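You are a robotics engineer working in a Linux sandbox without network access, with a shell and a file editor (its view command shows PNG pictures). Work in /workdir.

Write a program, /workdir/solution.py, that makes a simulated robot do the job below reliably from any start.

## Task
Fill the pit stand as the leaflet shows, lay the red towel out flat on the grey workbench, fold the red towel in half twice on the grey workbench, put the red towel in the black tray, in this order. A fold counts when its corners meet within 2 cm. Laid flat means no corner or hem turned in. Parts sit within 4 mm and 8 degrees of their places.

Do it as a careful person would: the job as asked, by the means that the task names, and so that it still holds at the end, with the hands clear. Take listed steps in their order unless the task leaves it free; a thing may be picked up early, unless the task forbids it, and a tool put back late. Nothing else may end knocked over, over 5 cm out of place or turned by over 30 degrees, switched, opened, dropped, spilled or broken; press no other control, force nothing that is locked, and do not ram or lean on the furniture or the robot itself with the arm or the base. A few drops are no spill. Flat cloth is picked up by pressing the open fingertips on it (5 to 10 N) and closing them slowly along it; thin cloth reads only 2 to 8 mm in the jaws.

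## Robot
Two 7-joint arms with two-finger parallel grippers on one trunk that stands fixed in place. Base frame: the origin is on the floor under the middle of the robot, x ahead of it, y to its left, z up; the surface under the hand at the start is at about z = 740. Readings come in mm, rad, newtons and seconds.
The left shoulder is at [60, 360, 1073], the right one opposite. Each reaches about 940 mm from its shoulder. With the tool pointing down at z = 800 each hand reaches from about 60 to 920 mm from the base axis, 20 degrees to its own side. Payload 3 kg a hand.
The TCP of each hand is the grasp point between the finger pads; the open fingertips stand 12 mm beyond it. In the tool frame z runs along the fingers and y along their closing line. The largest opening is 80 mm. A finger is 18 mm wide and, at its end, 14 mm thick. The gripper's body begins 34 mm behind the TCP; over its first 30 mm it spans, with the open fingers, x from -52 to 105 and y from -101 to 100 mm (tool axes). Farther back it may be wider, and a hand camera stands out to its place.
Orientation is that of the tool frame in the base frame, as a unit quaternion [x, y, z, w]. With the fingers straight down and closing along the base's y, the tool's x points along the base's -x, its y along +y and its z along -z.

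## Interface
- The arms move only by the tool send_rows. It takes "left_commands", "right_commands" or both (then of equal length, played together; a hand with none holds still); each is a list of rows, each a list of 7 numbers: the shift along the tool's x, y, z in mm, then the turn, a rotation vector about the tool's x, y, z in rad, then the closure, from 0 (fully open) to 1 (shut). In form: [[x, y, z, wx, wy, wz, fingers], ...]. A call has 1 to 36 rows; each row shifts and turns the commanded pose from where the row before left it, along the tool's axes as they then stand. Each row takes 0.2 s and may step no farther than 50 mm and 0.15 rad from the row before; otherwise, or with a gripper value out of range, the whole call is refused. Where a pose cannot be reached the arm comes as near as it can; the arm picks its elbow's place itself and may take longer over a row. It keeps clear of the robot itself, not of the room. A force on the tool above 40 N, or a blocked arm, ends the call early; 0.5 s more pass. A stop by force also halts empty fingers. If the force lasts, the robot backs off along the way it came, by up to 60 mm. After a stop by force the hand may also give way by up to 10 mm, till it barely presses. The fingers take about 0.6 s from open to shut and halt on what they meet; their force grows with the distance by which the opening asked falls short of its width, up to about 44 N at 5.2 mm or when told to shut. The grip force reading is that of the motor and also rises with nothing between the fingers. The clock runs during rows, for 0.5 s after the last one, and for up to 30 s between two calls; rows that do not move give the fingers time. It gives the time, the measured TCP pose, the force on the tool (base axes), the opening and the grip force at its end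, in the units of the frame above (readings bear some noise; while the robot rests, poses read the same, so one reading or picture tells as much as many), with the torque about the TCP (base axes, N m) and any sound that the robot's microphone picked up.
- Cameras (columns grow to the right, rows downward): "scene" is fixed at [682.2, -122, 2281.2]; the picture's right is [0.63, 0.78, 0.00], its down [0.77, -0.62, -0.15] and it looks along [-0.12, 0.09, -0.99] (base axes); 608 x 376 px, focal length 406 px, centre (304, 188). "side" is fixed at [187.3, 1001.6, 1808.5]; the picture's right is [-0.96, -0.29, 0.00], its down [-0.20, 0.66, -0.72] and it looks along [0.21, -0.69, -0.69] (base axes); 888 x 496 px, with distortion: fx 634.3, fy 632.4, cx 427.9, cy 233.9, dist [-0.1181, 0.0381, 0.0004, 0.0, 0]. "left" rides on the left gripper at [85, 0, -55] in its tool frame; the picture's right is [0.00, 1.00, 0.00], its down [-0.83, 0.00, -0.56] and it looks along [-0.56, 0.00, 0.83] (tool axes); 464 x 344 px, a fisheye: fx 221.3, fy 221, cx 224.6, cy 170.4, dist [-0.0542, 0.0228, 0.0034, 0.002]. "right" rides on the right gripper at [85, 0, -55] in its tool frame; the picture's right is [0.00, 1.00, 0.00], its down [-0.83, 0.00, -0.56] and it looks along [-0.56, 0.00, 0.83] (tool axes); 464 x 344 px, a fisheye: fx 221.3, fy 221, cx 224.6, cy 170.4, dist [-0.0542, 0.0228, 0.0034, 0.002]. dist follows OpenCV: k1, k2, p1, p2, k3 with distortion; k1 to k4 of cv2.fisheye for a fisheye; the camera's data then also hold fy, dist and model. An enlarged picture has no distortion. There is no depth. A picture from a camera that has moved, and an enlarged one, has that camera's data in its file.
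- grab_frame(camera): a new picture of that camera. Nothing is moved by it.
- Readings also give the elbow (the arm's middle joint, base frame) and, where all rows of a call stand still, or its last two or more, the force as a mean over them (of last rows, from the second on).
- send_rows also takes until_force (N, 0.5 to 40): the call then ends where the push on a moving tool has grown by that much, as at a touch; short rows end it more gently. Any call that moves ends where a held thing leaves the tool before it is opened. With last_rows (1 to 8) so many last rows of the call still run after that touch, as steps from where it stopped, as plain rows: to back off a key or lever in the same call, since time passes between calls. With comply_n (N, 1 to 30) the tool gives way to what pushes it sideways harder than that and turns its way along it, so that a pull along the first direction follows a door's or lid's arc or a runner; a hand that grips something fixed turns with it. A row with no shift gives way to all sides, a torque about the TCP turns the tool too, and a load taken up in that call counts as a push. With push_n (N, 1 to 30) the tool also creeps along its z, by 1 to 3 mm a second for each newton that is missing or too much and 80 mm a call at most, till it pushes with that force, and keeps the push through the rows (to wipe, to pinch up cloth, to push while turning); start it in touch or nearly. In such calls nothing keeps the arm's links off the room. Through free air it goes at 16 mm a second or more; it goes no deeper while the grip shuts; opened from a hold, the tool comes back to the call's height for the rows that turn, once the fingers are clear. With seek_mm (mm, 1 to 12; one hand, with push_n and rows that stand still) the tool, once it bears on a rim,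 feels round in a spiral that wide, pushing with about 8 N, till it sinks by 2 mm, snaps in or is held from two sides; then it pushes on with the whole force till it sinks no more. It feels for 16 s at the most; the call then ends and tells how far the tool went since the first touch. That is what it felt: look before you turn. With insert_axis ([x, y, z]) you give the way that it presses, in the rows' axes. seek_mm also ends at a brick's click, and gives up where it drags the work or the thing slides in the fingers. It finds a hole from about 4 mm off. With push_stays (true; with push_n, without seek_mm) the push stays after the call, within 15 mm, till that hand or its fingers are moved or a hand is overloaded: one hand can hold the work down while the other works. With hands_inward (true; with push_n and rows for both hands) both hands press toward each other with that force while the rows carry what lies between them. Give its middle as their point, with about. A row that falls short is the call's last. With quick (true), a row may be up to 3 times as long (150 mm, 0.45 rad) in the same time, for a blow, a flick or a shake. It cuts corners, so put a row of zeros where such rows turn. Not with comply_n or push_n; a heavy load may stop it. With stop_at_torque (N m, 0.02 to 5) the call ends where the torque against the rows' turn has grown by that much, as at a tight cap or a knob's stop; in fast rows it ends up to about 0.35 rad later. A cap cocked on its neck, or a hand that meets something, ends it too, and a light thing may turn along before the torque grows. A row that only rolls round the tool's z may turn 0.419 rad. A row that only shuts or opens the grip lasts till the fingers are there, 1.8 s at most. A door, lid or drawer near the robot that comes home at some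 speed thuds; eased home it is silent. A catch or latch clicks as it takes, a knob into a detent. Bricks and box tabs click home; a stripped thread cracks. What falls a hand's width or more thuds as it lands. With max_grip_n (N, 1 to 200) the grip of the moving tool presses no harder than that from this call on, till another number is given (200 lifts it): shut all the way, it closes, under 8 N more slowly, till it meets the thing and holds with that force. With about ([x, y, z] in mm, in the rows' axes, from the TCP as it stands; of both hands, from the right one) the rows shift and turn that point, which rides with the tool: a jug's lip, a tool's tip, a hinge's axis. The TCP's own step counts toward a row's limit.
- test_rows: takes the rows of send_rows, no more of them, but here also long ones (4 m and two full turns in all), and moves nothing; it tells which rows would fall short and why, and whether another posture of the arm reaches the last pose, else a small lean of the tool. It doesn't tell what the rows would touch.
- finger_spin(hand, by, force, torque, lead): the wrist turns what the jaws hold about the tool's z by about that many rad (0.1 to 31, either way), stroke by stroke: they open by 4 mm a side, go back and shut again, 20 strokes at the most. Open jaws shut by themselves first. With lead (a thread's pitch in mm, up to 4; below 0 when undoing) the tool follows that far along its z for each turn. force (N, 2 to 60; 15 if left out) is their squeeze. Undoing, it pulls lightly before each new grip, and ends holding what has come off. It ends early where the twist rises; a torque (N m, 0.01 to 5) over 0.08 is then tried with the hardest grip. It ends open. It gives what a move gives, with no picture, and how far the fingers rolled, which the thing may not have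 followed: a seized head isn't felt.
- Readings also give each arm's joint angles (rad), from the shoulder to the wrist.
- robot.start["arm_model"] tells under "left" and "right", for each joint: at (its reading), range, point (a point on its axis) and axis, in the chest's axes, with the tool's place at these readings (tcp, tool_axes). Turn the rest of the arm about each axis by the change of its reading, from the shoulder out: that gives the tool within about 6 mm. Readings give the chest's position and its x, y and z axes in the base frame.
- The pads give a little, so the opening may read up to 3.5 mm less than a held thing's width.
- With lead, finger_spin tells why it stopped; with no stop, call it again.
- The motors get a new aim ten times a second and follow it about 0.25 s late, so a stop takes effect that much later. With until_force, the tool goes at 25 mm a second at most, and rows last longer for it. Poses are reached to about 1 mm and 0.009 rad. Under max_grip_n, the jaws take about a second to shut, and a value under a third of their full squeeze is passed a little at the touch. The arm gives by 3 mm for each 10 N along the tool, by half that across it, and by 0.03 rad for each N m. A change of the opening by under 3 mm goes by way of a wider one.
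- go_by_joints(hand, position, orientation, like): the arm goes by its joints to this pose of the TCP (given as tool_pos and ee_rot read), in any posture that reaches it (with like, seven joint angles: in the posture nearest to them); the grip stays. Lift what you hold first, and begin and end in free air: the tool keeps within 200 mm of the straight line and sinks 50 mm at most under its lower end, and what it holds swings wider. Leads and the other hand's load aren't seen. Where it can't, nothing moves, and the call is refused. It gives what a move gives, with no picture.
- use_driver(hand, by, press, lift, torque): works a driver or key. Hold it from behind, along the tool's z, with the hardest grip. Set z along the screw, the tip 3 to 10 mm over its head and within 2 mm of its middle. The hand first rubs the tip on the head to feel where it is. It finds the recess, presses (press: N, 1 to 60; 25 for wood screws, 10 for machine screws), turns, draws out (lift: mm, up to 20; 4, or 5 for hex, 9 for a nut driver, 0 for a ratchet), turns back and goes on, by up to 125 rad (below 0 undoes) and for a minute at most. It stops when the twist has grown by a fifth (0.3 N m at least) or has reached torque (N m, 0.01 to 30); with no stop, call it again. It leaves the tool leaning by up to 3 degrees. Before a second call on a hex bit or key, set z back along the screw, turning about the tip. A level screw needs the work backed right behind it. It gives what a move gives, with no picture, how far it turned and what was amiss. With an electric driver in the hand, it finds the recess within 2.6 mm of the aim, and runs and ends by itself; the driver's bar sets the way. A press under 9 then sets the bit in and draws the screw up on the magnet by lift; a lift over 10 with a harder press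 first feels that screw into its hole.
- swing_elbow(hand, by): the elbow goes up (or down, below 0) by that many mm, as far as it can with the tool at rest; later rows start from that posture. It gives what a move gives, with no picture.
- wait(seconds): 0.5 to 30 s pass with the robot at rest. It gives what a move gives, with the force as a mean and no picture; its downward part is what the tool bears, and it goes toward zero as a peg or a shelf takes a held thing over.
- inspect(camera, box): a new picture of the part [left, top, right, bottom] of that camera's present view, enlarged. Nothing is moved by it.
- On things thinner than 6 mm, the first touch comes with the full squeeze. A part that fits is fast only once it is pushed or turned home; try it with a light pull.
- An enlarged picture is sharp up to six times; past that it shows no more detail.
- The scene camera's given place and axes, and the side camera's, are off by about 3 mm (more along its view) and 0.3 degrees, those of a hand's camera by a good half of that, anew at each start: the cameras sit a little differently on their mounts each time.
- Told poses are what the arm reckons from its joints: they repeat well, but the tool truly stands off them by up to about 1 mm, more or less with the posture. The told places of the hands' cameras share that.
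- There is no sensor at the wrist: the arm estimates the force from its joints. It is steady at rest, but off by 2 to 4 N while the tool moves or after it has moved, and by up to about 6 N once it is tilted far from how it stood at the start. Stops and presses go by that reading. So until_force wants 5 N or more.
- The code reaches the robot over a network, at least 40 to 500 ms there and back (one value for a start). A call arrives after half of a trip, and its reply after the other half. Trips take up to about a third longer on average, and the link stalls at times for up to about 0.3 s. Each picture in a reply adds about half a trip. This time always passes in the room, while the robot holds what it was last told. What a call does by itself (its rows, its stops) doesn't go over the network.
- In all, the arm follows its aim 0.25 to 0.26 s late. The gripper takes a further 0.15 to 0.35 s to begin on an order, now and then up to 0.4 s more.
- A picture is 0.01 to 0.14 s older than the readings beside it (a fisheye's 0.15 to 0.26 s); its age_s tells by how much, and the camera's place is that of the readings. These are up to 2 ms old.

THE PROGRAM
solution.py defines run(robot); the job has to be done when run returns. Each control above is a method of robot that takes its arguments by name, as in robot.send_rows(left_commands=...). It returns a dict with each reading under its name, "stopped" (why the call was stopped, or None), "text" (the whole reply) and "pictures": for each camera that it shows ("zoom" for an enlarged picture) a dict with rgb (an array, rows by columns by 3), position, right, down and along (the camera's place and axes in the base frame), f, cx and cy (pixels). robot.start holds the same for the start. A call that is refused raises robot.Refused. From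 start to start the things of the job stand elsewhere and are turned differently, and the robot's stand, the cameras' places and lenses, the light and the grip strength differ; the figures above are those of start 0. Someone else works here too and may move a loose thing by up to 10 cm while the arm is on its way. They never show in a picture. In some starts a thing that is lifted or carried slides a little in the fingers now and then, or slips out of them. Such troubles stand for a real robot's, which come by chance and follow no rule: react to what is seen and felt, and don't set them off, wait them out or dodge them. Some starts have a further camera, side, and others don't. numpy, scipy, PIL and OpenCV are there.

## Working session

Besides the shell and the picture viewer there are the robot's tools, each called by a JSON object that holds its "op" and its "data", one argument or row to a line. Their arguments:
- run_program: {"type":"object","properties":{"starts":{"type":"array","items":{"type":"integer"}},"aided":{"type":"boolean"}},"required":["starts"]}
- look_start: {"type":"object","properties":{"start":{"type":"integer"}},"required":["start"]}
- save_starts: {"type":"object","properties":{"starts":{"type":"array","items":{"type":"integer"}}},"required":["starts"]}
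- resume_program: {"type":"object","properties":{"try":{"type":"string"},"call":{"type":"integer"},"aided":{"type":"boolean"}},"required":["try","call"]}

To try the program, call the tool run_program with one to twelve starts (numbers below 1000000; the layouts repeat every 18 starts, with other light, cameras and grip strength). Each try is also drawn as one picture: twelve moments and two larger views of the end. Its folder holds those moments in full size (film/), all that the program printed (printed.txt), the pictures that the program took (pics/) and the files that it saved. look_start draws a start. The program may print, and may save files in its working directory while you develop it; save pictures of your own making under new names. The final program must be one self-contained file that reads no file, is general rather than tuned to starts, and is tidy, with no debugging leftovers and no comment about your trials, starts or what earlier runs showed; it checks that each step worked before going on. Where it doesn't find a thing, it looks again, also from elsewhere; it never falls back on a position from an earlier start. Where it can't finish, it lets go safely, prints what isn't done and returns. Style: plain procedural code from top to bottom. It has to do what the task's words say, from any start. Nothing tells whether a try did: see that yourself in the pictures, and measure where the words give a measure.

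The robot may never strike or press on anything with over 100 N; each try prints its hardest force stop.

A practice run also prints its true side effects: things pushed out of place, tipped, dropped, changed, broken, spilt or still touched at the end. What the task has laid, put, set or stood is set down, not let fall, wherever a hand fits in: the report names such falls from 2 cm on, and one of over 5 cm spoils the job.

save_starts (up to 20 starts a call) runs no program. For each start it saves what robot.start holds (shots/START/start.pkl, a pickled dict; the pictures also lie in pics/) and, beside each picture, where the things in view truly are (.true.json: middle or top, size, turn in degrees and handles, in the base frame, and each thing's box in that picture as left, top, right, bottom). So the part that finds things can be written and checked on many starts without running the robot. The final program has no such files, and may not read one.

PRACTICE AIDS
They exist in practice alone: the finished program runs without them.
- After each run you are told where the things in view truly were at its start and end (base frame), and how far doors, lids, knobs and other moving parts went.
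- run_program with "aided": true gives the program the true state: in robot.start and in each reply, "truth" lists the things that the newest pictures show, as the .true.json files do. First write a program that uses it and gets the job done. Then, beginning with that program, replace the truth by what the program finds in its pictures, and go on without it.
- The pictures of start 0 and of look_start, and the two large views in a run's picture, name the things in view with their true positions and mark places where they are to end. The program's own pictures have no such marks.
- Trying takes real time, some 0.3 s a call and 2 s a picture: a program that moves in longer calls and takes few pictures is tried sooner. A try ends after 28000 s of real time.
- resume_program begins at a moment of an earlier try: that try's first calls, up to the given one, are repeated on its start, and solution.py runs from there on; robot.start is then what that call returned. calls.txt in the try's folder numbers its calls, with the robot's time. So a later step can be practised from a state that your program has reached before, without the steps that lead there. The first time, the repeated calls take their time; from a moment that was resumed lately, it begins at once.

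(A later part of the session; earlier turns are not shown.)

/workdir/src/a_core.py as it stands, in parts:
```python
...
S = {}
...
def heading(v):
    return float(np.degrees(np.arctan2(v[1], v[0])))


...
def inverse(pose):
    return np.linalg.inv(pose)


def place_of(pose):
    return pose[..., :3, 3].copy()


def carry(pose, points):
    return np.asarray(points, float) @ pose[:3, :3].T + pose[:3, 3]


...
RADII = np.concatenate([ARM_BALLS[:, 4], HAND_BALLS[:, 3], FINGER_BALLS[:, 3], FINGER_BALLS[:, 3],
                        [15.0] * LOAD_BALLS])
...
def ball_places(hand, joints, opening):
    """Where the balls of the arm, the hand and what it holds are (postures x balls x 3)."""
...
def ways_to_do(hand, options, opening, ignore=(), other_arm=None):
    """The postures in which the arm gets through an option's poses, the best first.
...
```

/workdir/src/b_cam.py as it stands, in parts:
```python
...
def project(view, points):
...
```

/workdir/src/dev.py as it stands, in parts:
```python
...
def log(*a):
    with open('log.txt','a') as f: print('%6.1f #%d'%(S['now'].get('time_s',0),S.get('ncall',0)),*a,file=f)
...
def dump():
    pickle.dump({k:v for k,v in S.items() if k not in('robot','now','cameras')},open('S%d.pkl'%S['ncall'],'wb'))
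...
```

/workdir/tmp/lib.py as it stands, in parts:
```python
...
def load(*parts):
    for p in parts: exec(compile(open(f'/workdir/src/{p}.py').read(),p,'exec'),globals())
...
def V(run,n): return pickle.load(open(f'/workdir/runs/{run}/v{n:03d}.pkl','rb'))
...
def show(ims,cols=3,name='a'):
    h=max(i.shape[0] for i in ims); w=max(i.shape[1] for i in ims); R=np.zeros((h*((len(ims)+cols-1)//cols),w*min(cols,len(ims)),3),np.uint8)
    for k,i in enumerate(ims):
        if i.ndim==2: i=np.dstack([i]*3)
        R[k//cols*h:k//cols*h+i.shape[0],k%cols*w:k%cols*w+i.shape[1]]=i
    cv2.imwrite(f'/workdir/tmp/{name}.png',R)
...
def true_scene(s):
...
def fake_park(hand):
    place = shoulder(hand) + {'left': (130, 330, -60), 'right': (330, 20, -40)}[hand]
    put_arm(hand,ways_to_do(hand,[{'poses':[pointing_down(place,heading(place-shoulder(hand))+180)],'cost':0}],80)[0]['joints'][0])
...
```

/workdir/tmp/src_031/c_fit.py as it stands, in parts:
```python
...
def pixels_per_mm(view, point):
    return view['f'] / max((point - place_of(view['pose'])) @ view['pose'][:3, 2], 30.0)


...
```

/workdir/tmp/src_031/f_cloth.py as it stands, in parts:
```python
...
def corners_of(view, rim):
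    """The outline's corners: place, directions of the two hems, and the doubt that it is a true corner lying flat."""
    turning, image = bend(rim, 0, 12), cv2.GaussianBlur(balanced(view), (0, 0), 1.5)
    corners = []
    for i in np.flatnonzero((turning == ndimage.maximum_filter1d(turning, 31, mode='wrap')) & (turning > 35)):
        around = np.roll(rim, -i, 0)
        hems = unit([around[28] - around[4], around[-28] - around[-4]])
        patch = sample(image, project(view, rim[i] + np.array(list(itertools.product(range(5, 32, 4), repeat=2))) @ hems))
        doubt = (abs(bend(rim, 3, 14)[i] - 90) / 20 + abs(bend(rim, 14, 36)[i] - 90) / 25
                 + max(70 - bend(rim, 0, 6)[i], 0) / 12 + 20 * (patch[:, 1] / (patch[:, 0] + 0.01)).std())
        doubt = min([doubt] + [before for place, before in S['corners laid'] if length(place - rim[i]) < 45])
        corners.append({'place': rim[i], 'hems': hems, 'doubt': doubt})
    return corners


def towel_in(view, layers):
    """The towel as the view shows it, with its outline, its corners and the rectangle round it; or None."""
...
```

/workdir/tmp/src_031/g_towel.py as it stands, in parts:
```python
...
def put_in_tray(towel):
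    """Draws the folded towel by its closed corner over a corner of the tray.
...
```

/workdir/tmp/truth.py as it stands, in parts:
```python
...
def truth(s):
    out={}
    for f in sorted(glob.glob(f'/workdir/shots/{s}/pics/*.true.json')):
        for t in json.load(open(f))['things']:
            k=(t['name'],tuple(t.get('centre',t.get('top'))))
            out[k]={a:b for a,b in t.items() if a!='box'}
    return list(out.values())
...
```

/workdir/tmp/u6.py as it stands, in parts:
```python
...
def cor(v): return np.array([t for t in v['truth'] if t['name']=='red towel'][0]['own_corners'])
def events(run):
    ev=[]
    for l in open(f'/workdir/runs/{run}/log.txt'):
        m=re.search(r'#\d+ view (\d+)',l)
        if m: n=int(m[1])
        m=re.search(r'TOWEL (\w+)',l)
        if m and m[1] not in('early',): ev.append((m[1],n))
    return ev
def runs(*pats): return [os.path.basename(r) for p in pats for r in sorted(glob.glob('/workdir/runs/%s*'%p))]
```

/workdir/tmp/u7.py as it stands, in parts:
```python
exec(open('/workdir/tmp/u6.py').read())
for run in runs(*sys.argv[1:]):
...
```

View /workdir/tmp/a0.png

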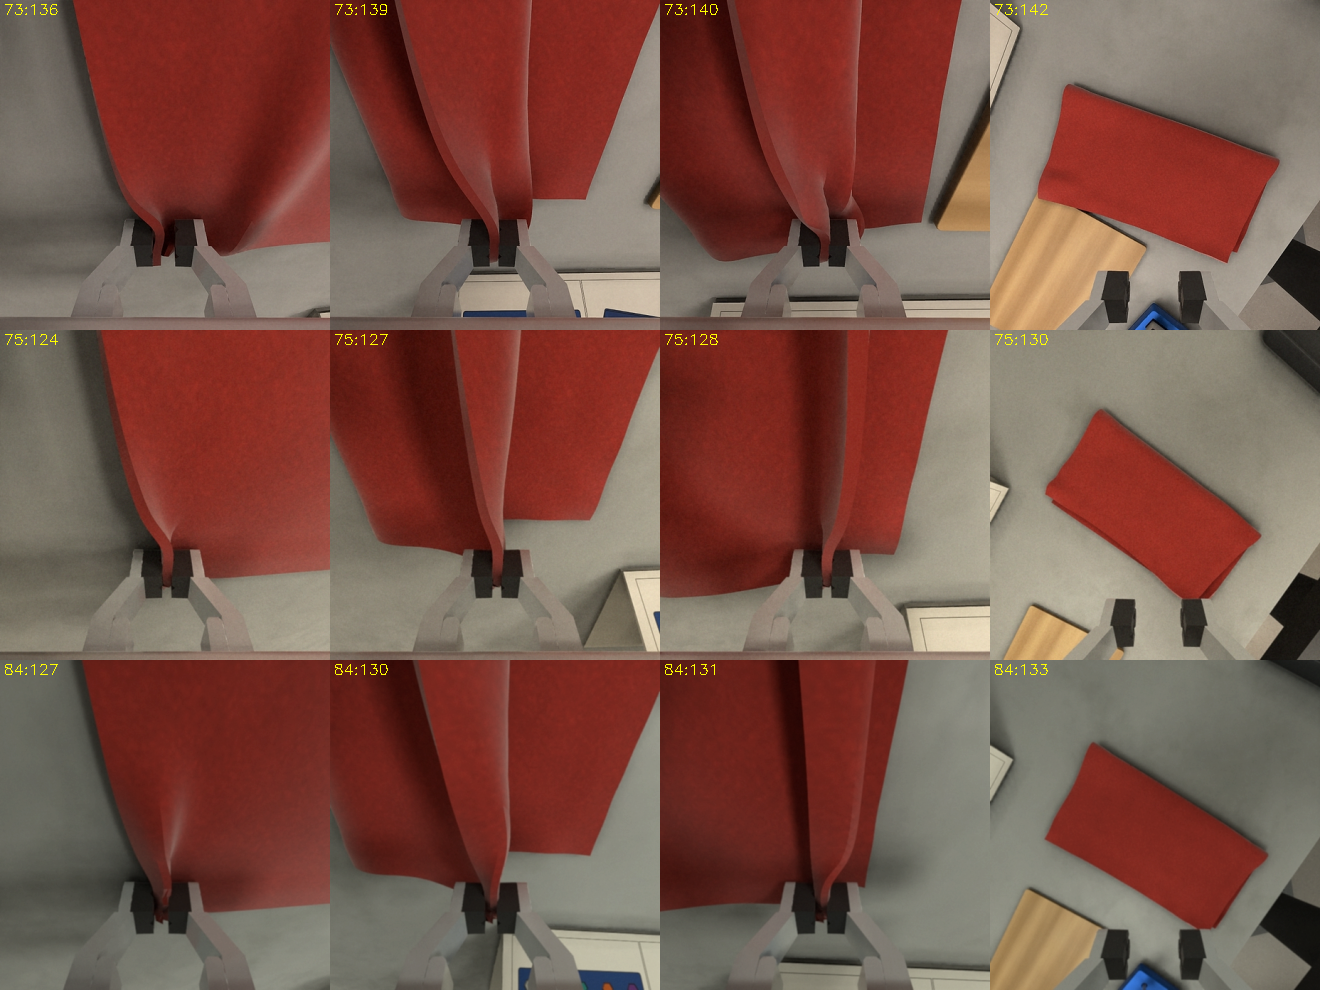

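```bash
cd /workdir; python3 tmp/t9.py 029 2>&1| cut -c1-170; python3 tmp/t10.py 029 2>&1 | cut -c1-200 | grep -v name; python3 tmp/t10.py 030 2>&1 | cut -c1-200 | grep -v name; cat tmp/t9.py; grep -n "GATHERED =\|FOLD_OFFSET =" tmp/src_029/g_towel.py; sed -n '/^def go_by_goal/,/^def pinch/p' runs/029_start50/solution.py
```

```text
50 45 pre   6, -6   9, -4 |w  6.8 12.9 gath 28 inh  -2,  8  -4,  6 |tip -49,-19 end   4, -6 -48,-11 -50,-14 |post   4, -6 -16, -4 -28, -2 D 32 37
54 67 pre   2,-12   8, -2 |w  7.4 12.9 gath 31 inh  -4, 12  -2, 14 |tip -48,-22 end   3,-11 -48,-11 -49, -9 |post   3, -8  -7,-10 -17, -6 D 20 32
55 73 pre   6,-11   8, -6 |w  6.3 12.8 gath 31 inh  -5, 11  -3,  9 |tip -43,-26 end   7,-10 -44,-16 -44,-18 |post   7, -8  -8, -8 -24,-11 D 31 29
60 52 pre   2, -6   2,-10 |w  5.9  7.0 gath 26 inh  -3, 10  -3,  8 |tip -50,-23 end   2, -7 -51,-14 -51,-15 |post   3, -7 -14, -8 -28, -5 D 31 34
61 47 pre   2, -7  10, -3 |w  6.8 13.3 gath 28 inh  -2, 19  -2, 11 |tip -52,-19 end   2, -8 -52,  0 -54, -8 |post   2, -8 -17, -2 -29, -3 D 31 33
62 58 pre   2, -6   8, -7 |w  4.3 13.8 gath 21 inh  -2,  7  -0, 10 |tip -56,-15 end   3, -5 -56, -9 -55, -5 |post   2, -6 -37, -6 -51,  2 D 54 51
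63 50 pre   1, -4   6, -7 |w  5.5  7.0 gath 27 inh  -3,  7  -3, 11 |tip -50,-21 end   1, -5 -51,-13 -52, -9 |post   1, -5 -17, -7 -35, -6 D 36 42
64 56 pre   6, -5  10,-11 |w 12.8  6.0 gath 34 inh  -4, 11  -5, 12 |tip -51,-23 end   6, -7 -52,-14 -53,-12 |post   6, -6   7,-15  -2, -7 D 17 27
67 67 pre  12, -7  11, -3 |w  6.8 12.7 gath 35 inh  -3,  5  -1, 16 |tip -44,-23 end   8, -5 -45,-19 -45, -8 |post   8, -4  -2, -7 -14, -5 D 22 24
50 57  47 z5   4, -6, 6 -16, -3,10 -28, -1,20 D32 |  46 z6   4, -6, 6 -16, -3, 9 -29, -1,19 D33 |  49 z8   1,-11, 6 -19, -9,10 -35, -3,21 D37 w 25.5 13.4 ctr [4. 9.] max [90. 88.]
54 79  46 z3   3, -8,10  -7,-10,15 -17, -6,28 D20 |  47 z3   3, -8,11  -7,-10,15 -18, -7,28 D21 |  49 z7  -2,-13,13 -11,-23,14 -25,-19,27 D32 w 27.3 14.4 ctr [-9. -7.] max [67. 82.]
55 85  51 z3   6, -9, 8  -9, -7,13 -25, -8,18 D31 |  51 z3   5, -9, 8  -9, -8,13 -25, -8,18 D30 |  47 z7   2,-14, 8  -9,-18,12 -25,-15,17 D29 w 26.0 13.2 ctr [10.  3.] max [95. 83.]
60 64  40 z3   3, -7, 6 -14, -7,12 -28, -3,20 D31 |  39 z3   2, -7, 6 -14, -8,12 -28, -4,20 D30 |  46 z8   1,-15, 5 -15,-19,11 -31,-13,18 D34 w 25.5 15.4 ctr [-0.  9.] max [81. 97.]
61 61  54 z3   1, -8, 7 -17, -0,10 -29,  0,24 D31 |  55 z3   2, -8, 7 -18, -3,11 -31, -5,25 D33 |  50 z33  -0, -6,-6 -12,-15,-9 -30,-13,-1 D33 w 26.9 12.2 ctr [ 4. 18.] max [ 72. 104.]
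62 70  47 z3 -37, -4,14   2, -6,14 -51,  5,21 D54 |  47 z3 -37, -5,13   2, -5,14 -49,  3,22 D51 |  51 z7 -38,-16,12  -1,-13,14 -50, -8,22 D51 w 23.8 18.9 ctr [6. 7.] max [98. 90.]
63 62  50 z4   1, -5, 6 -18, -6,11 -35, -3,21 D36 |  48 z4   1, -5, 6 -17, -6,11 -36, -4,21 D37 |  48 z15   4,-17,-1 -14,-34, 5 -32,-26,13 D42 w 25.2 8.9 ctr [ 8. 15.] max [ 94. 104.]
64 68  49 z3   7, -5, 3   8,-15,11  -1, -7,19 D17 |  51 z3   6, -6, 4   9,-15,12  -6, -9,19 D17 |  53 z9   3,-15, 4   3,-27,11 -13,-19,17 D27 w 27.5 13.5 ctr [-14.  -7.] max [62. 81.]
67 81  46 z6   8, -4, 5  -2, -7,13 -14, -5,24 D22 |  43 z6   8, -5, 5  -2, -8,13 -15, -8,24 D23 |  35 z14   2,-14, 6  -3,-18,10 -19,-14,17 D24 w 26.2 10.0 ctr [11.  1.] max [100.  69.]
Traceback (most recent call last):
  File "/workdir/tmp/t10.py", line 22, in <module>
    print(T(c))
            ^
# t9.py RUN : the four corners round fold 2, relative to the bottom corner (u: ahead, w: left)
exec(open('/workdir/tmp/lib.py').read())
import re
def tip(v,h):
    S['now']=v['now']; return carry(pose_of(h),(0,0,12))
def cor(v): return np.array([t for t in v['truth'] if t['name']=='red towel'][0]['own_corners'])
for run in sorted(glob.glob('/workdir/runs/%s*'%sys.argv[1])):
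    run=os.path.basename(run); ev=[]
    for l in open(f'/workdir/runs/{run}/log.txt'):
        m=re.search(r'#\d+ view (\d+)',l)
        if m: n=int(m[1])
        m=re.search(r'TOWEL (\w+)',l)
        if m and m[1] in('seen','pinched','mid','end'): ev.append((m[1],n))
    for i,(t,n) in enumerate(ev):
        if t=='pinched' and i+3<len(ev) and ev[i+2][0]=='end':
            a,b,c,d,e=[V(run,ev[i+k][1]) for k in (-1,0,1,2,3)]; f=V(run,ev[i+4][1]) if i+4<len(ev) and ev[i+4][0]=='seen' else None
            ca=cor(a)
            if np.ptp(ca[:,1])>150: continue
            far=np.argsort(-ca[:,0])[:2]; near=np.argsort(ca[:,0])[:2]
            o=[*far[np.argsort(ca[far,2])],*near[np.argsort(-ca[near,2])]]
            u=unit((ca[o[0]]-ca[o[3]])*(1,1,0)); M=np.array([u,np.cross(UP,u)]).T
            fmt=lambda x:' '.join('%3.0f,%3.0f'%tuple(p) for p in np.atleast_2d(x@M))
            D=lambda v:length(cor(v)[:,None,:2]-cor(v)[None,:,:2]).max()
            print(run[-2:],n,'pre',fmt(ca[o[1]]-ca[o[0]]),fmt(ca[o[2]]-ca[o[3]]),'|w %4.1f %4.1f'%(b['now']['left_width'],b['now']['right_width']),'gath %2.0f'%(((ca[o[0]]-ca[o[3]])-(cor(b)[o[0]]-tip(b,'left')))@u),'inh',fmt(cor(b)[o[2:]]-tip(b,'left')),'|tip',fmt(tip(d,'left')-cor(d)[o[0]]),'end',fmt(cor(d)[o[1:]]-cor(d)[o[0]]),'|post',fmt(cor(e)[o[1:]]-cor(e)[o[0]]),'D %.0f'%D(e),'' if f is None else '%.0f'%D(f))
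11:GATHERED = {1: 33.0, 2: 42.0}
```

```bash
cd /workdir; cat > tmp/u8.py <<'E'
exec(open('/workdir/tmp/u6.py').read())
load('f_cloth'); Q=[]
for run in runs('025','029','031'):
    ev=events(run); tops={ev[i-1][1]:n for i,(t,n) in enumerate(ev) if t=='top'}; ev=[e for e in ev if e[0] in('seen','pinched','end')]
    for i,(t,n) in enumerate(ev):
        if t=='pinched' and i+2<len(ev) and ev[i+1][0]=='end':
            a,e=V(run,ev[i-1][1]),V(run,ev[i+2][1]); ca=cor(a)
            if np.ptp(ca[:,1])>150: continue
            far=np.argsort(-ca[:,0])[:2]; near=np.argsort(ca[:,0])[:2]
            o=[*far[np.argsort(ca[far,2])],*near[np.argsort(-ca[near,2])]]
            Q.append((run,ev[i-1][1],tops.get(ev[i-1][1]),ev[i+2][1],tops.get(ev[i+2][1]),o))
pickle.dump(Q,open('/workdir/tmp/Q.pkl','wb'))
for run,n1,t1,n2,t2,o in Q:
    true_scene(int(run[-2:])%18); S['corners laid']=[]
    s=run[:3]+run[-2:]
    for n,layers in ((t1 or n1,2),(t2 or n2,4)):
        v=V(run,n); T=towel_in(v,layers); loc=carry(inverse(T['pose']),T['rim']); c=carry(inverse(T['pose']),cor(v)[o]); h=T['size']/2
        def span(ax,lo,hi):
            m=(loc[:,1-ax]>lo)&(loc[:,1-ax]<hi); return np.ptp(loc[m,ax])
        if layers==2:
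            wf,wn=span(1,h[0]-40,h[0]),span(1,-h[0],-h[0]+40); L=span(0,h[1]-40,h[1])
            s+=' strip L %.0f far w %.0f e %3.0f sum %.0f near w %.0f e %3.0f sum %.0f'%(L,wf,c[1,1]-c[0,1],2*wf-abs(c[1,1]-c[0,1]),wn,c[2,1]-c[3,1],2*wn-abs(c[2,1]-c[3,1]))
        else:
            a=span(0,h[1]-40,h[1]); x=c[:,0]-c[:,0].max()+a
            s+=' | a %.0f'%a+' x %3.0f %3.0f %3.0f %3.0f'%tuple(x)+' outer %.0f inner %.0f all %.1f'%(x[0]+x[3],x[1]+x[2],x.sum()/2)+' W %.0f yspread %.0f'%(span(1,h[0]-40,h[0]),np.ptp(c[:,1]))
    print(s)
E
OMP_NUM_THREADS=1 python3 tmp/u8.py
```

```text
02538 strip L 300 far w 166 e -21 sum 311 near w 167 e  26 sum 308 | a 152 x 152 148 149   9 outer 161 inner 297 all 229.0 W 168 yspread 122
02539 strip L 305 far w 168 e -28 sum 308 near w 171 e -31 sum 311 | a 152 x 152 143  22 149 outer 301 inner 165 all 232.8 W 169 yspread 113
02540 strip L 298 far w 166 e  22 sum 310 near w 166 e  24 sum 309 | a 154 x 147 150 154 137 outer 284 inner 305 all 294.4 W 165 yspread 26
02541 strip L 297 far w 169 e  27 sum 311 near w 165 e  20 sum 310 | a 160 x 154 154 160 -13 outer 141 inner 314 all 227.6 W 167 yspread 147
02541 strip L 321 far w 150 e   1 sum 299 near w 148 e   6 sum 291 | a 174 x 146 148 174 157 outer 303 inner 322 all 312.3 W 149 yspread 9
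02541 strip L 320 far w 158 e  21 sum 295 near w 161 e  26 sum 295 | a 162 x 160 162 159  17 outer 178 inner 321 all 249.4 W 162 yspread 120
02541 strip L 318 far w 164 e  35 sum 293 near w 163 e  28 sum 299 | a 165 x 165 158 150 120 outer 285 inner 307 all 296.5 W 168 yspread 43
02541 strip L 322 far w 150 e   5 sum 294 near w 149 e   2 sum 295 | a 164 x 157 160 164 143 outer 300 inner 324 all 311.8 W 152 yspread 10
02550 strip L 304 far w 170 e  25 sum 315 near w 173 e  33 sum 313 | a 153 x 147 150 153 139 outer 286 inner 304 all 294.6 W 167 yspread 31
02563 strip L 300 far w 162 e  17 sum 308 near w 167 e  32 sum 302 | a 156 x 148 153 156 138 outer 285 inner 308 all 296.8 W 163 yspread 26
02950 strip L 302 far w 156 e  -6 sum 306 near w 158 e  -4 sum 312 | a 157 x 153 157 137 125 outer 278 inner 294 all 285.6 W 156 yspread 6
02954 strip L 320 far w 148 e -12 sum 284 near w 148 e  -2 sum 294 | a 159 x 157 159 149 139 outer 296 inner 309 all 302.4 W 146 yspread 10
02955 strip L 303 far w 158 e -11 sum 305 near w 155 e  -6 sum 305 | a 154 x 147 154 139 123 outer 270 inner 293 all 281.7 W 161 yspread 10
02960 strip L 300 far w 157 e  -6 sum 307 near w 158 e -10 sum 307 | a 155 x 153 155 138 125 outer 277 inner 294 all 285.4 W 155 yspread 8
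02961 strip L 303 far w 155 e  -7 sum 303 near w 158 e  -3 sum 313 | a 155 x 153 155 136 124 outer 278 inner 291 all 284.3 W 159 yspread 8
02962 strip L 318 far w 148 e  -6 sum 290 near w 148 e  -7 sum 289 | a 174 x 172 174 135 121 outer 293 inner 308 all 300.4 W 144 yspread 11
02963 strip L 300 far w 156 e  -4 sum 307 near w 157 e  -7 sum 306 | a 157 x 157 157 139 121 outer 278 inner 297 all 287.4 W 151 yspread 6
02964 strip L 303 far w 155 e  -5 sum 304 near w 158 e -11 sum 304 | a 149 x 140 147 149 139 outer 280 inner 296 all 288.1 W 159 yspread 14
02967 strip L 327 far w 148 e  -7 sum 289 near w 148 e  -3 sum 292 | a 161 x 154 161 151 139 outer 293 inner 313 all 302.7 W 148 yspread 7
03173 strip L 304 far w 160 e  18 sum 302 near w 165 e  19 sum 310 | a 157 x 132 139 157 154 outer 285 inner 296 all 290.6 W 165 yspread 27
03174 strip L 302 far w 160 e  11 sum 309 near w 161 e  15 sum 307 | a 154 x 143 151 154 140 outer 283 inner 306 all 294.3 W 160 yspread 17
03175 strip L 311 far w 155 e  -8 sum 302 near w 161 e  11 sum 312 | a 149 x 135 145 147 149 outer 283 inner 293 all 288.0 W 161 yspread 15
03181 strip L 303 far w 158 e   2 sum 314 near w 163 e  15 sum 311 | a 146 x 138 146 140 144 outer 282 inner 286 all 283.8 W 168 yspread 21
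03182 strip L 308 far w 154 e  -4 sum 304 near w 160 e  13 sum 306 | a 157 x 144 155 157 145 outer 289 inner 312 all 300.7 W 164 yspread 21
03182 strip L 303 far w 158 e  -2 sum 313 near w 161 e  14 sum 309 | a 154 x 141 151 154 145 outer 286 inner 304 all 295.2 W 162 yspread 15
03184 strip L 305 far w 159 e   9 sum 309 near w 162 e  14 sum 310 | a 158 x 132 142 158 145 outer 276 inner 300 all 288.2 W 165 yspread 17
03188 strip L 302 far w 157 e  11 sum 303 near w 160 e  16 sum 304 | a 154 x 145 154 153  19 outer 164 inner 307 all 235.7 W 160 yspread 108
03189 strip L 303 far w 161 e  12 sum 311 near w 158 e  10 sum 306 | a 150 x 140 148 150 143 outer 282 inner 298 all 290.2 W 172 yspread 32
```

```bash
cd /workdir; cat > tmp/u9.py <<'E'
exec(open('/workdir/tmp/u6.py').read())
Q=pickle.load(open('/workdir/tmp/Q.pkl','rb')); ims=[]
for run,n1,t1,n2,t2,o in Q:
    if not t2: continue
    v=V(run,t2); c=cor(v)[o]; m=c[:3].mean(0); u=project(v,m); k=pixels_per_mm(v,m); r=45*k
    M=np.array([[160/r,0,160-u[0]*160/r],[0,160/r,160-u[1]*160/r]]); im=cv2.warpAffine(v['rgb'][:,:,::-1],M,(320,320),flags=cv2.INTER_CUBIC)
    im=np.clip(im*1.5,0,255).astype(np.uint8)
    for name,p in zip(["A","a","b","B"],project(v,c)):
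        q=(M@[*p,1]).astype(int); cv2.circle(im,tuple(q),2,(0,255,255),-1); cv2.putText(im,name,tuple(q+3),0,.4,(255,255,0),1)
    cv2.putText(im,run[-2:]+' %.1fpx eye %s'%(k,(place_of(v['pose'])-m).round()),(2,12),0,.4,(0,255,255),1); ims.append(im)
show(ims[:8],4)
E
OMP_NUM_THREADS=1 python3 tmp/u9.py
```

```text
(no output)
```

View /workdir/tmp/a.png

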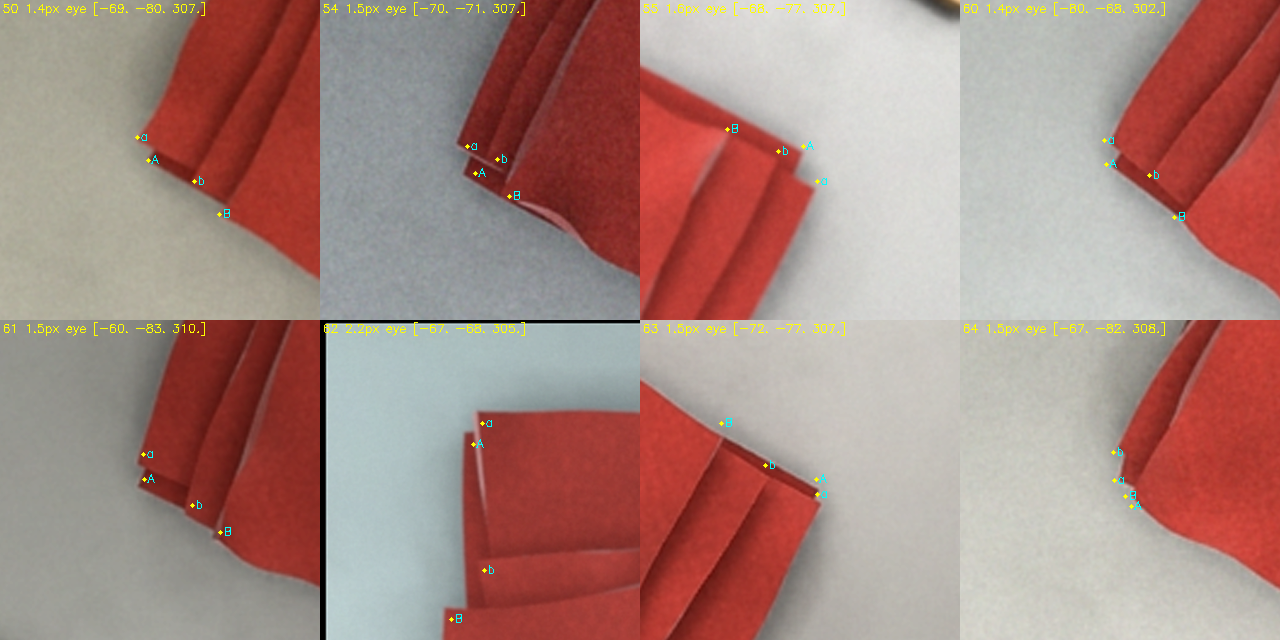

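```bash
cd /workdir; cat src/x2.py; tmp/lg 031_start82 990 1130 "corner|size|TOWEL" | cut -c1-150 | head -24; grep -h "sheet" runs/031_start{82,75,73,89}/log.txt; grep -B3 -A2 "force on the tool .*40\|overload\|above" runs/031_start73/log.txt | cut -c1-200 | head -8; tmp/lg 031_start75 1005 1030 "corner|size" | cut -c1-170; awk '$2>1010 && $2<1030' runs/031_start75/joints.txt | sed 's/, / /g' | cut -d' ' -f1-3,16-; grep -h "stopped" runs/031_start73/log.txt | grep -v "as much as" | cut -c1-200
```

```text
def run(robot):
    prepare(robot); read_cameras(); list_parts()
    pickle.dump(robot.start,open('start.pkl','wb'))
    PAR['cap']=800
    try:
        survey(); look_down_on_stand()
        for p in S['parts'][:5]:
            if centre_of(p)[1]<S['poses']['bench'][1,3]+215: persist(seat_part,free_hands,p)
        begin_with_towel(); persist(tend_towel,set_towel_down); log('DONE')
    except Exception as e: log(traceback.format_exc()); print(repr(e))
 1007.2 #471 STEP
125 1023.4 #485 tray share scene 0.7945639594783084 [ 0. -0.1 0. ]
127 1041.4 #492 tray share right 0.7854353892119678 [-2.9 6. 0. ]
128 1054.7 #499 tray share right 0.8078354466971117 [-1.3 -1.4 0. ]
128 1054.7 #499 tray slid [ 43.1 -121.2 0. ]
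128 1054.7 #499 STEP
129 1063.0 #509 tray share scene 0.7987492099603565 [ 2.4 -6. 0. ]
131 1081.0 #516 tray share right 0.8081338515053691 [-2.7 6. 0. ]
132 1093.2 #523 tray share right 0.7494258316502612 [-1.6 -0.9 0. ]
132 1093.2 #523 tray slid [ 86.5 -122.1 0. ]
132 1093.2 #523 STEP
133 1101.6 #533 tray share scene 0.750906175663479 [ 1.9 -1.5 0. ]
134 1112.5 #537 pairs [((0.6), ([630, 111]), ([667, -31])), (0.6, ([630, 111]), ([655, -55])), ((1.8), ([486, 73]), ([655, -55]))]
134 1112.5 #537 spread 0
 757.2 #356 sheet (30, 12) 0 [-180. -160.    5.] 8 aside 120.0 room 63 hand 30
 728.5 #401 sheet (30, 12) 0 [-190. -180.    5.] -8 aside 110.0 room 51 hand 29
 846.9 #462 sheet (30, 12) 0 [-220.  -70.    5.] 0 aside 10.0 room 41 hand 35
 555.6 #356 sheet (30, 12) 4 [-190. -110.    5.] 8 aside 130.0 room 53 hand 32
 725.6 #462 sheet (30, 12) 2 [-190. -110.    5.] 8 aside 0.0 room 53 hand 32
 649.7 #343 plan [(np.float64(4.8), 'right', 'left', 180, 0, None), (np.float64(7.9), 'left', 'right', 180, 0, None)]
 653.5 #346 view 87 right
 653.5 #346 find silver driver for hole 10 right 0.63 (array([481.4, -43.1, 748.3]), array([0.9, 0.3, 0. ]))
 658.5 #348   >> send_rows stopped in row 8 (right hand): the force on the tool passed its limit at 40 N (the readings are from after the stop); the commanded pose is now the measured one
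 661.4 #351 view 88 right
 661.4 #351 held right [0.6, 0.53, 0.43, 0.74, 0.29] w 17.4 [49.1 -0.7  3.3] [-57.3   0.2   0.2] err -0.2 -1.3 -0.6 / 0
 1009.4 #578 pinched [('right', (-90, 0), (761.0), 13.6)]
148 1009.4 #579 TOWEL held 0.25 top 777.0 [[653, 40, 743], [664, 30, 748], [666, 45, 747], [668, 37, 760]] [ 8. 8. 14. 15. 15. 15.]
149 1014.9 #581 TOWEL at rim 0.23 top 821.0 [[631, -161, 743], [644, -167, 748], [642, -152, 747], [646, -158, 759]] [ 7. 9. 14. 14. 15. 15.]
149 1014.9 #581 tray share right 0.8611816495167982 [5.1 1.3 0. ]
149 1025.5 #584 >> send_rows the right forearm leant on something, up to 54 N
149 1025.5 #584 >> send_rows stopped in row 8 (right hand): the arm was blocked (forearm on something outside)
149 1025.5 #584 TROUBLE stopped in row 8 (right hand): the arm was blocked (forearm on something outside)
149 1025.5 #584 STEP
580 1014.9 send [0.75 0.58 -0.56 2.12 0.26 0.79 0.92] [578 -282 803] 11.6 2
582 1020.8 send [0.7 0.32 -0.74 2.78 0.14 0.33 0.74] [385 -430 776] 11.6 3
583 1022.3 send [0.7 0.31 -0.74 2.79 0.15 0.32 0.74] [385 -430 776] 31.3 4
584 1025.5 send [0.93 -0.11 -1.2 2.84 -0.6 0.59 1.2] [367 -444 837] 31.3 3
585 1028.4 go_b [1.11 -0.05 -0.61 2.57 -0.4 0.92 0.41] [417 -208 906] 31.3 2
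 182.6 #89   >> send_rows stopped in row 4 (left hand): it sank and bears again, or is held from two sides; the commanded pose is now the measured one
 217.1 #107   >> send_rows stopped in row 4 (left hand): it sank and bears again, or is held from two sides; the commanded pose is now the measured one
 658.5 #348   >> send_rows stopped in row 8 (right hand): the force on the tool passed its limit at 40 N (the readings are from after the stop); the commanded pose is now the measured one
```

```bash
cd /workdir; awk '$1>346 && $1<351' runs/031_start73/joints.txt | sed 's/, / /g' | cut -d' ' -f1-3,16-; cat > tmp/u10.py <<'E'
exec(open('/workdir/tmp/u6.py').read())
load('f_cloth','g_towel')
def state(run,n):
    true_scene(int(run[-2:])%18); S.update(pickle.load(open(f'/workdir/runs/{run}/S{n}.pkl','rb')))
E
cat > tmp/u11.py <<'E'
exec(open('/workdir/tmp/u10.py').read())
state('031_start75',max(int(os.path.basename(f)[1:-4]) for f in glob.glob('/workdir/runs/031_start75/S5[0-7]*.pkl')))
print(place_of(S['poses']['bench']),place_of(S['poses']['tray']))
for q in ([0.7,0.31,-0.74,2.79,0.15,0.32,0.74],[0.93,-0.11,-1.2,2.84,-0.6,0.59,1.2]):
    B=ball_places('right',np.array([q]),30)[0]; k=(B[7:,1]-RADII[7:]).argmin()+7; print(k,B[k],B[k,1]-RADII[k],B[9:16].round().tolist())
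for n,vn in ((471,125),(499,129),(523,133)):
    state('031_start82',n); v=V('031_start82',vn); T=towel_in(v,4); fake_park('left'); fake_park('right')
    def plan_for_either_hand(o):
        print(n,place_of(S['poses']['tray']),heading(S['poses']['tray'][:3,0]),place_of(np.array(o[0]['poses'])).round().tolist())
        for a,b in ((0,2),(0,3),(0,4),(0,5),(0,6),(3,None),(5,None)):
            w=ways_to_do('right',[dict(x,poses=x['poses'][a:b]) for x in o],60,(),S['parked']['left']); print('  ',a,b,len(w),sorted({x['lean'] for x in w}))
        raise Trouble
    with contextlib.suppress(Trouble): put_in_tray(T)
E
OMP_NUM_THREADS=1 python3 tmp/u11.py | cut -c1-330
```

```text
347 655.9 send [0.61 0.49 0.03 2.27 -0.03 0.38 0.33] [482 -43 781] 32.5 1
348 658.5 send [0.62 0.56 0.02 2.25 -0.04 0.33 0.34] [481 -44 752] 32.5 1
349 659.5 send [0.62 0.56 0.02 2.25 -0.04 0.33 0.34] [481 -44 752] 17.4 1
350 661.4 send [0.6 0.25 0.04 2.3 -0.02 0.6 0.32] [483 -42 878] 17.4 0
[665.9   90.87 740.  ] [ 443.62 -392.26  740.  ]
28 [ 331.92 -469.54  850.3 ] -492.53875977405465 [[214.0, -244.0, 1343.0], [214.0, -303.0, 1355.0], [214.0, -362.0, 1367.0], [273.0, -339.0, 1309.0], [312.0, -331.0, 1230.0], [326.0, -306.0, 1159.0], [338.0, -283.0, 1099.0]]
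11 [ 103.33 -467.54 1384.13] -522.5362902334698 [[134.0, -352.0, 1396.0], [119.0, -410.0, 1390.0], [103.0, -468.0, 1384.0], [180.0, -448.0, 1350.0], [241.0, -433.0, 1287.0], [252.0, -394.0, 1222.0], [261.0, -361.0, 1167.0]]
471 [ 395.2  -400.81  740.  ] 96.47199092581431 [[539.0, -58.0, 873.0], [539.0, -58.0, 763.0], [540.0, -56.0, 791.0], [504.0, -264.0, 807.0], [464.0, -315.0, 814.0], [395.0, -401.0, 802.0], [358.0, -448.0, 790.0], [350.0, -457.0, 776.0], [337.0, -474.0, 856.0]]
   0 2 178 [(-90, -24), (-90, -16), (-90, -8), (-90, 0), (-90, 8), (-90, 16), (-90, 22), (90, -24), (90, -16), (90, -8), (90, 0), (90, 8), (90, 16), (90, 22)]
   0 3 178 [(-90, -24), (-90, -16), (-90, -8), (-90, 0), (-90, 8), (-90, 16), (-90, 22), (90, -24), (90, -16), (90, -8), (90, 0), (90, 8), (90, 16), (90, 22)]
   0 4 171 [(-90, -24), (-90, -16), (-90, -8), (-90, 0), (-90, 8), (-90, 16), (-90, 22), (90, -24), (90, -16), (90, -8), (90, 0), (90, 8), (90, 16), (90, 22)]
   0 5 168 [(-90, -24), (-90, -16), (-90, -8), (-90, 0), (-90, 8), (-90, 16), (-90, 22), (90, -24), (90, -16), (90, -8), (90, 0), (90, 8), (90, 16), (90, 22)]
   0 6 124 [(-90, -24), (-90, -16), (-90, -8), (-90, 0), (-90, 8), (-90, 16), (-90, 22), (90, -24), (90, -16), (90, -8), (90, 0), (90, 8), (90, 16), (90, 22)]
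   3 None 0 []
   5 None 0 []
499 [ 436.   -396.23  740.  ] 96.66580200567498 [[539.0, -58.0, 873.0], [539.0, -58.0, 763.0], [540.0, -55.0, 791.0], [545.0, -259.0, 807.0], [504.0, -310.0, 814.0], [436.0, -396.0, 802.0], [399.0, -443.0, 790.0], [391.0, -453.0, 776.0], [378.0, -470.0, 856.0]]
   0 2 178 [(-90, -24), (-90, -16), (-90, -8), (-90, 0), (-90, 8), (-90, 16), (-90, 22), (90, -24), (90, -16), (90, -8), (90, 0), (90, 8), (90, 16), (90, 22)]
   0 3 178 [(-90, -24), (-90, -16), (-90, -8), (-90, 0), (-90, 8), (-90, 16), (-90, 22), (90, -24), (90, -16), (90, -8), (90, 0), (90, 8), (90, 16), (90, 22)]
   0 4 170 [(-90, -24), (-90, -16), (-90, -8), (-90, 0), (-90, 8), (-90, 16), (-90, 22), (90, -24), (90, -16), (90, -8), (90, 0), (90, 8), (90, 16), (90, 22)]
   0 5 165 [(-90, -24), (-90, -16), (-90, -8), (-90, 0), (-90, 8), (-90, 16), (-90, 22), (90, -24), (90, -16), (90, -8), (90, 0), (90, 8), (90, 16), (90, 22)]
   0 6 144 [(-90, -24), (-90, -16), (-90, -8), (-90, 0), (-90, 8), (-90, 16), (-90, 22), (90, -24), (90, -16), (90, -8), (90, 0), (90, 8), (90, 16), (90, 22)]
   3 None 0 []
   5 None 0 []
523 [ 479.17 -397.06  740.  ] 96.31603373796543 [[540.0, -58.0, 873.0], [540.0, -58.0, 763.0], [541.0, -56.0, 791.0], [589.0, -260.0, 807.0], [548.0, -311.0, 814.0], [479.0, -397.0, 802.0], [442.0, -444.0, 790.0], [434.0, -453.0, 776.0], [420.0, -470.0, 856.0]]
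   0 2 178 [(-90, -24), (-90, -16), (-90, -8), (-90, 0), (-90, 8), (-90, 16), (-90, 22), (90, -24), (90, -16), (90, -8), (90, 0), (90, 8), (90, 16), (90, 22)]
   0 3 178 [(-90, -24), (-90, -16), (-90, -8), (-90, 0), (-90, 8), (-90, 16), (-90, 22), (90, -24), (90, -16), (90, -8), (90, 0), (90, 8), (90, 16), (90, 22)]
   0 4 167 [(-90, -24), (-90, -16), (-90, -8), (-90, 0), (-90, 8), (-90, 16), (-90, 22), (90, -24), (90, -16), (90, -8), (90, 0), (90, 8), (90, 16), (90, 22)]
   0 5 164 [(-90, -24), (-90, -16), (-90, -8), (-90, 0), (-90, 8), (-90, 16), (-90, 22), (90, -24), (90, -16), (90, -8), (90, 0), (90, 8), (90, 16), (90, 22)]
   0 6 146 [(-90, -24), (-90, -16), (-90, -8), (-90, 0), (-90, 8), (-90, 16), (-90, 22), (90, -24), (90, -16), (90, -8), (90, 0), (90, 8), (90, 16), (90, 22)]
   3 None 0 []
   5 None 0 []
```

```bash
cd /workdir; cat > tmp/u12.py <<'E'
exec(open('/workdir/tmp/u6.py').read())
for run in runs('029','031'):
    L=open(f'/workdir/runs/{run}/log.txt').read().split('\n'); J=[l for l in open(f'/workdir/runs/{run}/joints.txt')]
    for l in L:
        if 'TOWEL held' in l:
            c=int(l.split()[1][1:]); rows=[x for x in J if int(x.split()[0])>c][:5]
            P=[[json.loads(b) for b in re.findall(r'\[[^\]]*\]',x)][2:]+[float(x.split()[-2])] for x in rows]
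            k=next((i for i,p in enumerate(P) if p[2]>24),None)
            if k is None or k+1>=len(P): continue
            T=truth(int(run[-2:])%18); t=[t for t in T if t['name']=='towel tray'][0]; b=[t for t in T if t['name']=='grey workbench'][0]['top']
            print(run[:3],run[-2:],'tray',t['top'][:2],t['yaw'],'wall',b[1]-615,P[k][0],P[k][1],'swing %.2f'%(P[k+1][0][2]-P[k][0][2]))
E
python3 tmp/u12.py | sed 's/, / /g'
```

```text
029 50 tray [397.0 -284.0] -87.0 wall -525.0 [-1.55 -1.32 1.84 2.77 1.66 1.36 -0.44] [361 -408 777] swing -0.29
029 54 tray [438.0 -352.0] -89.0 wall -625.0 [-0.13 0.26 -0.14 2.8 0.36 0.1 -2.98] [396 -484 776] swing -0.24
029 55 tray [493.0 -435.0] -85.0 wall -675.0 [-0.08 0.35 -0.18 2.62 0.32 0.19 0.13] [460 -496 775] swing -0.19
029 60 tray [382.0 -278.0] -92.0 wall -575.0 [1.23 0.66 -1.2 2.77 1.28 0.87 -0.35] [341 -416 775] swing -0.54
029 61 tray [438.0 -249.0] -93.0 wall -625.0 [-0.07 0.25 -0.13 2.82 0.37 0.08 -2.86] [398 -462 776] swing -0.28
029 62 tray [515.0 -200.0] -85.0 wall -525.0 [0.06 0.34 -0.21 2.68 -0.35 0.01 -2.22] [476 -412 777] swing 0.07
029 63 tray [395.0 -267.0] -87.0 wall -575.0 [1.46 1.33 -1.3 2.75 1.66 1.36 -0.53] [359 -445 776] swing -0.28
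029 64 tray [394.0 -277.0] -84.0 wall -525.0 [1.79 1.37 -1.15 2.82 1.7 1.03 -3.45] [353 -432 776] swing -0.29
029 67 tray [389.0 -389.0] -90.0 wall -625.0 [0.05 0.23 -0.32 2.74 0.5 0.61 0.04] [346 -437 775] swing -0.11
031 73 tray [493.0 -435.0] -85.0 wall -675.0 [-0.09 0.33 -0.17 2.64 0.32 0.19 0.13] [450 -492 776] swing -0.19
031 74 tray [489.0 -333.0] -89.0 wall -575.0 [0.08 0.28 -0.13 2.73 0.29 0.13 0.43] [440 -408 776] swing -0.19
031 75 tray [393.0 -282.0] -96.0 wall -525.0 [0.7 0.31 -0.74 2.79 0.15 0.32 0.74] [385 -430 776] swing -0.46
031 81 tray [395.0 -267.0] -87.0 wall -575.0 [1.1 0.62 -1.06 2.72 1.41 0.53 -0.51] [390 -456 776] swing -0.59
031 84 tray [500.0 -246.0] -84.0 wall -575.0 [0.29 0.36 -0.45 2.59 -0.21 0.36 0.73] [455 -457 776] swing -0.11
031 88 tray [436.0 -356.0] -90.0 wall -625.0 [0.0 0.24 -0.24 2.76 0.47 0.3 -3.04] [390 -467 776] swing -0.17
031 89 tray [386.0 -367.0] -92.0 wall -675.0 [0.78 0.55 -1.04 2.77 1.42 0.48 -0.76] [327 -546 777] swing -0.69
```

```bash
cd /workdir; ls; ls src; wc src/*; cat mk
```

```text
__pycache__
mk
pics
runs
shots
solution.py
src
start0
tmp
a_core.py
b_cam.py
c_fit.py
d_scene.py
dev.py
e_stand.py
f_cloth.py
g_towel.py
h_run.py
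shim.py
x0.py
x1.py
x2.py
x3.py
x4.py
   521   2745  22272 src/a_core.py
    94    455   4163 src/b_cam.py
   245   1616  12884 src/c_fit.py
   288   1701  14579 src/d_scene.py
    51    203   2992 src/dev.py
   554   3363  27277 src/e_stand.py
   132    787   6385 src/f_cloth.py
   452   2864  22605 src/g_towel.py
    25    107    975 src/h_run.py
    18    237   2629 src/shim.py
   106    401   6255 src/x0.py
     6     15    228 src/x1.py
    10     26    457 src/x2.py
    22    161   1565 src/x3.py
     5     14    199 src/x4.py
  2529  14695 125465 total
#!/bin/bash
cd /workdir; : > solution.py; for p in "$@"; do cat src/$p.py >> solution.py; done; python3 -m py_compile solution.py
```

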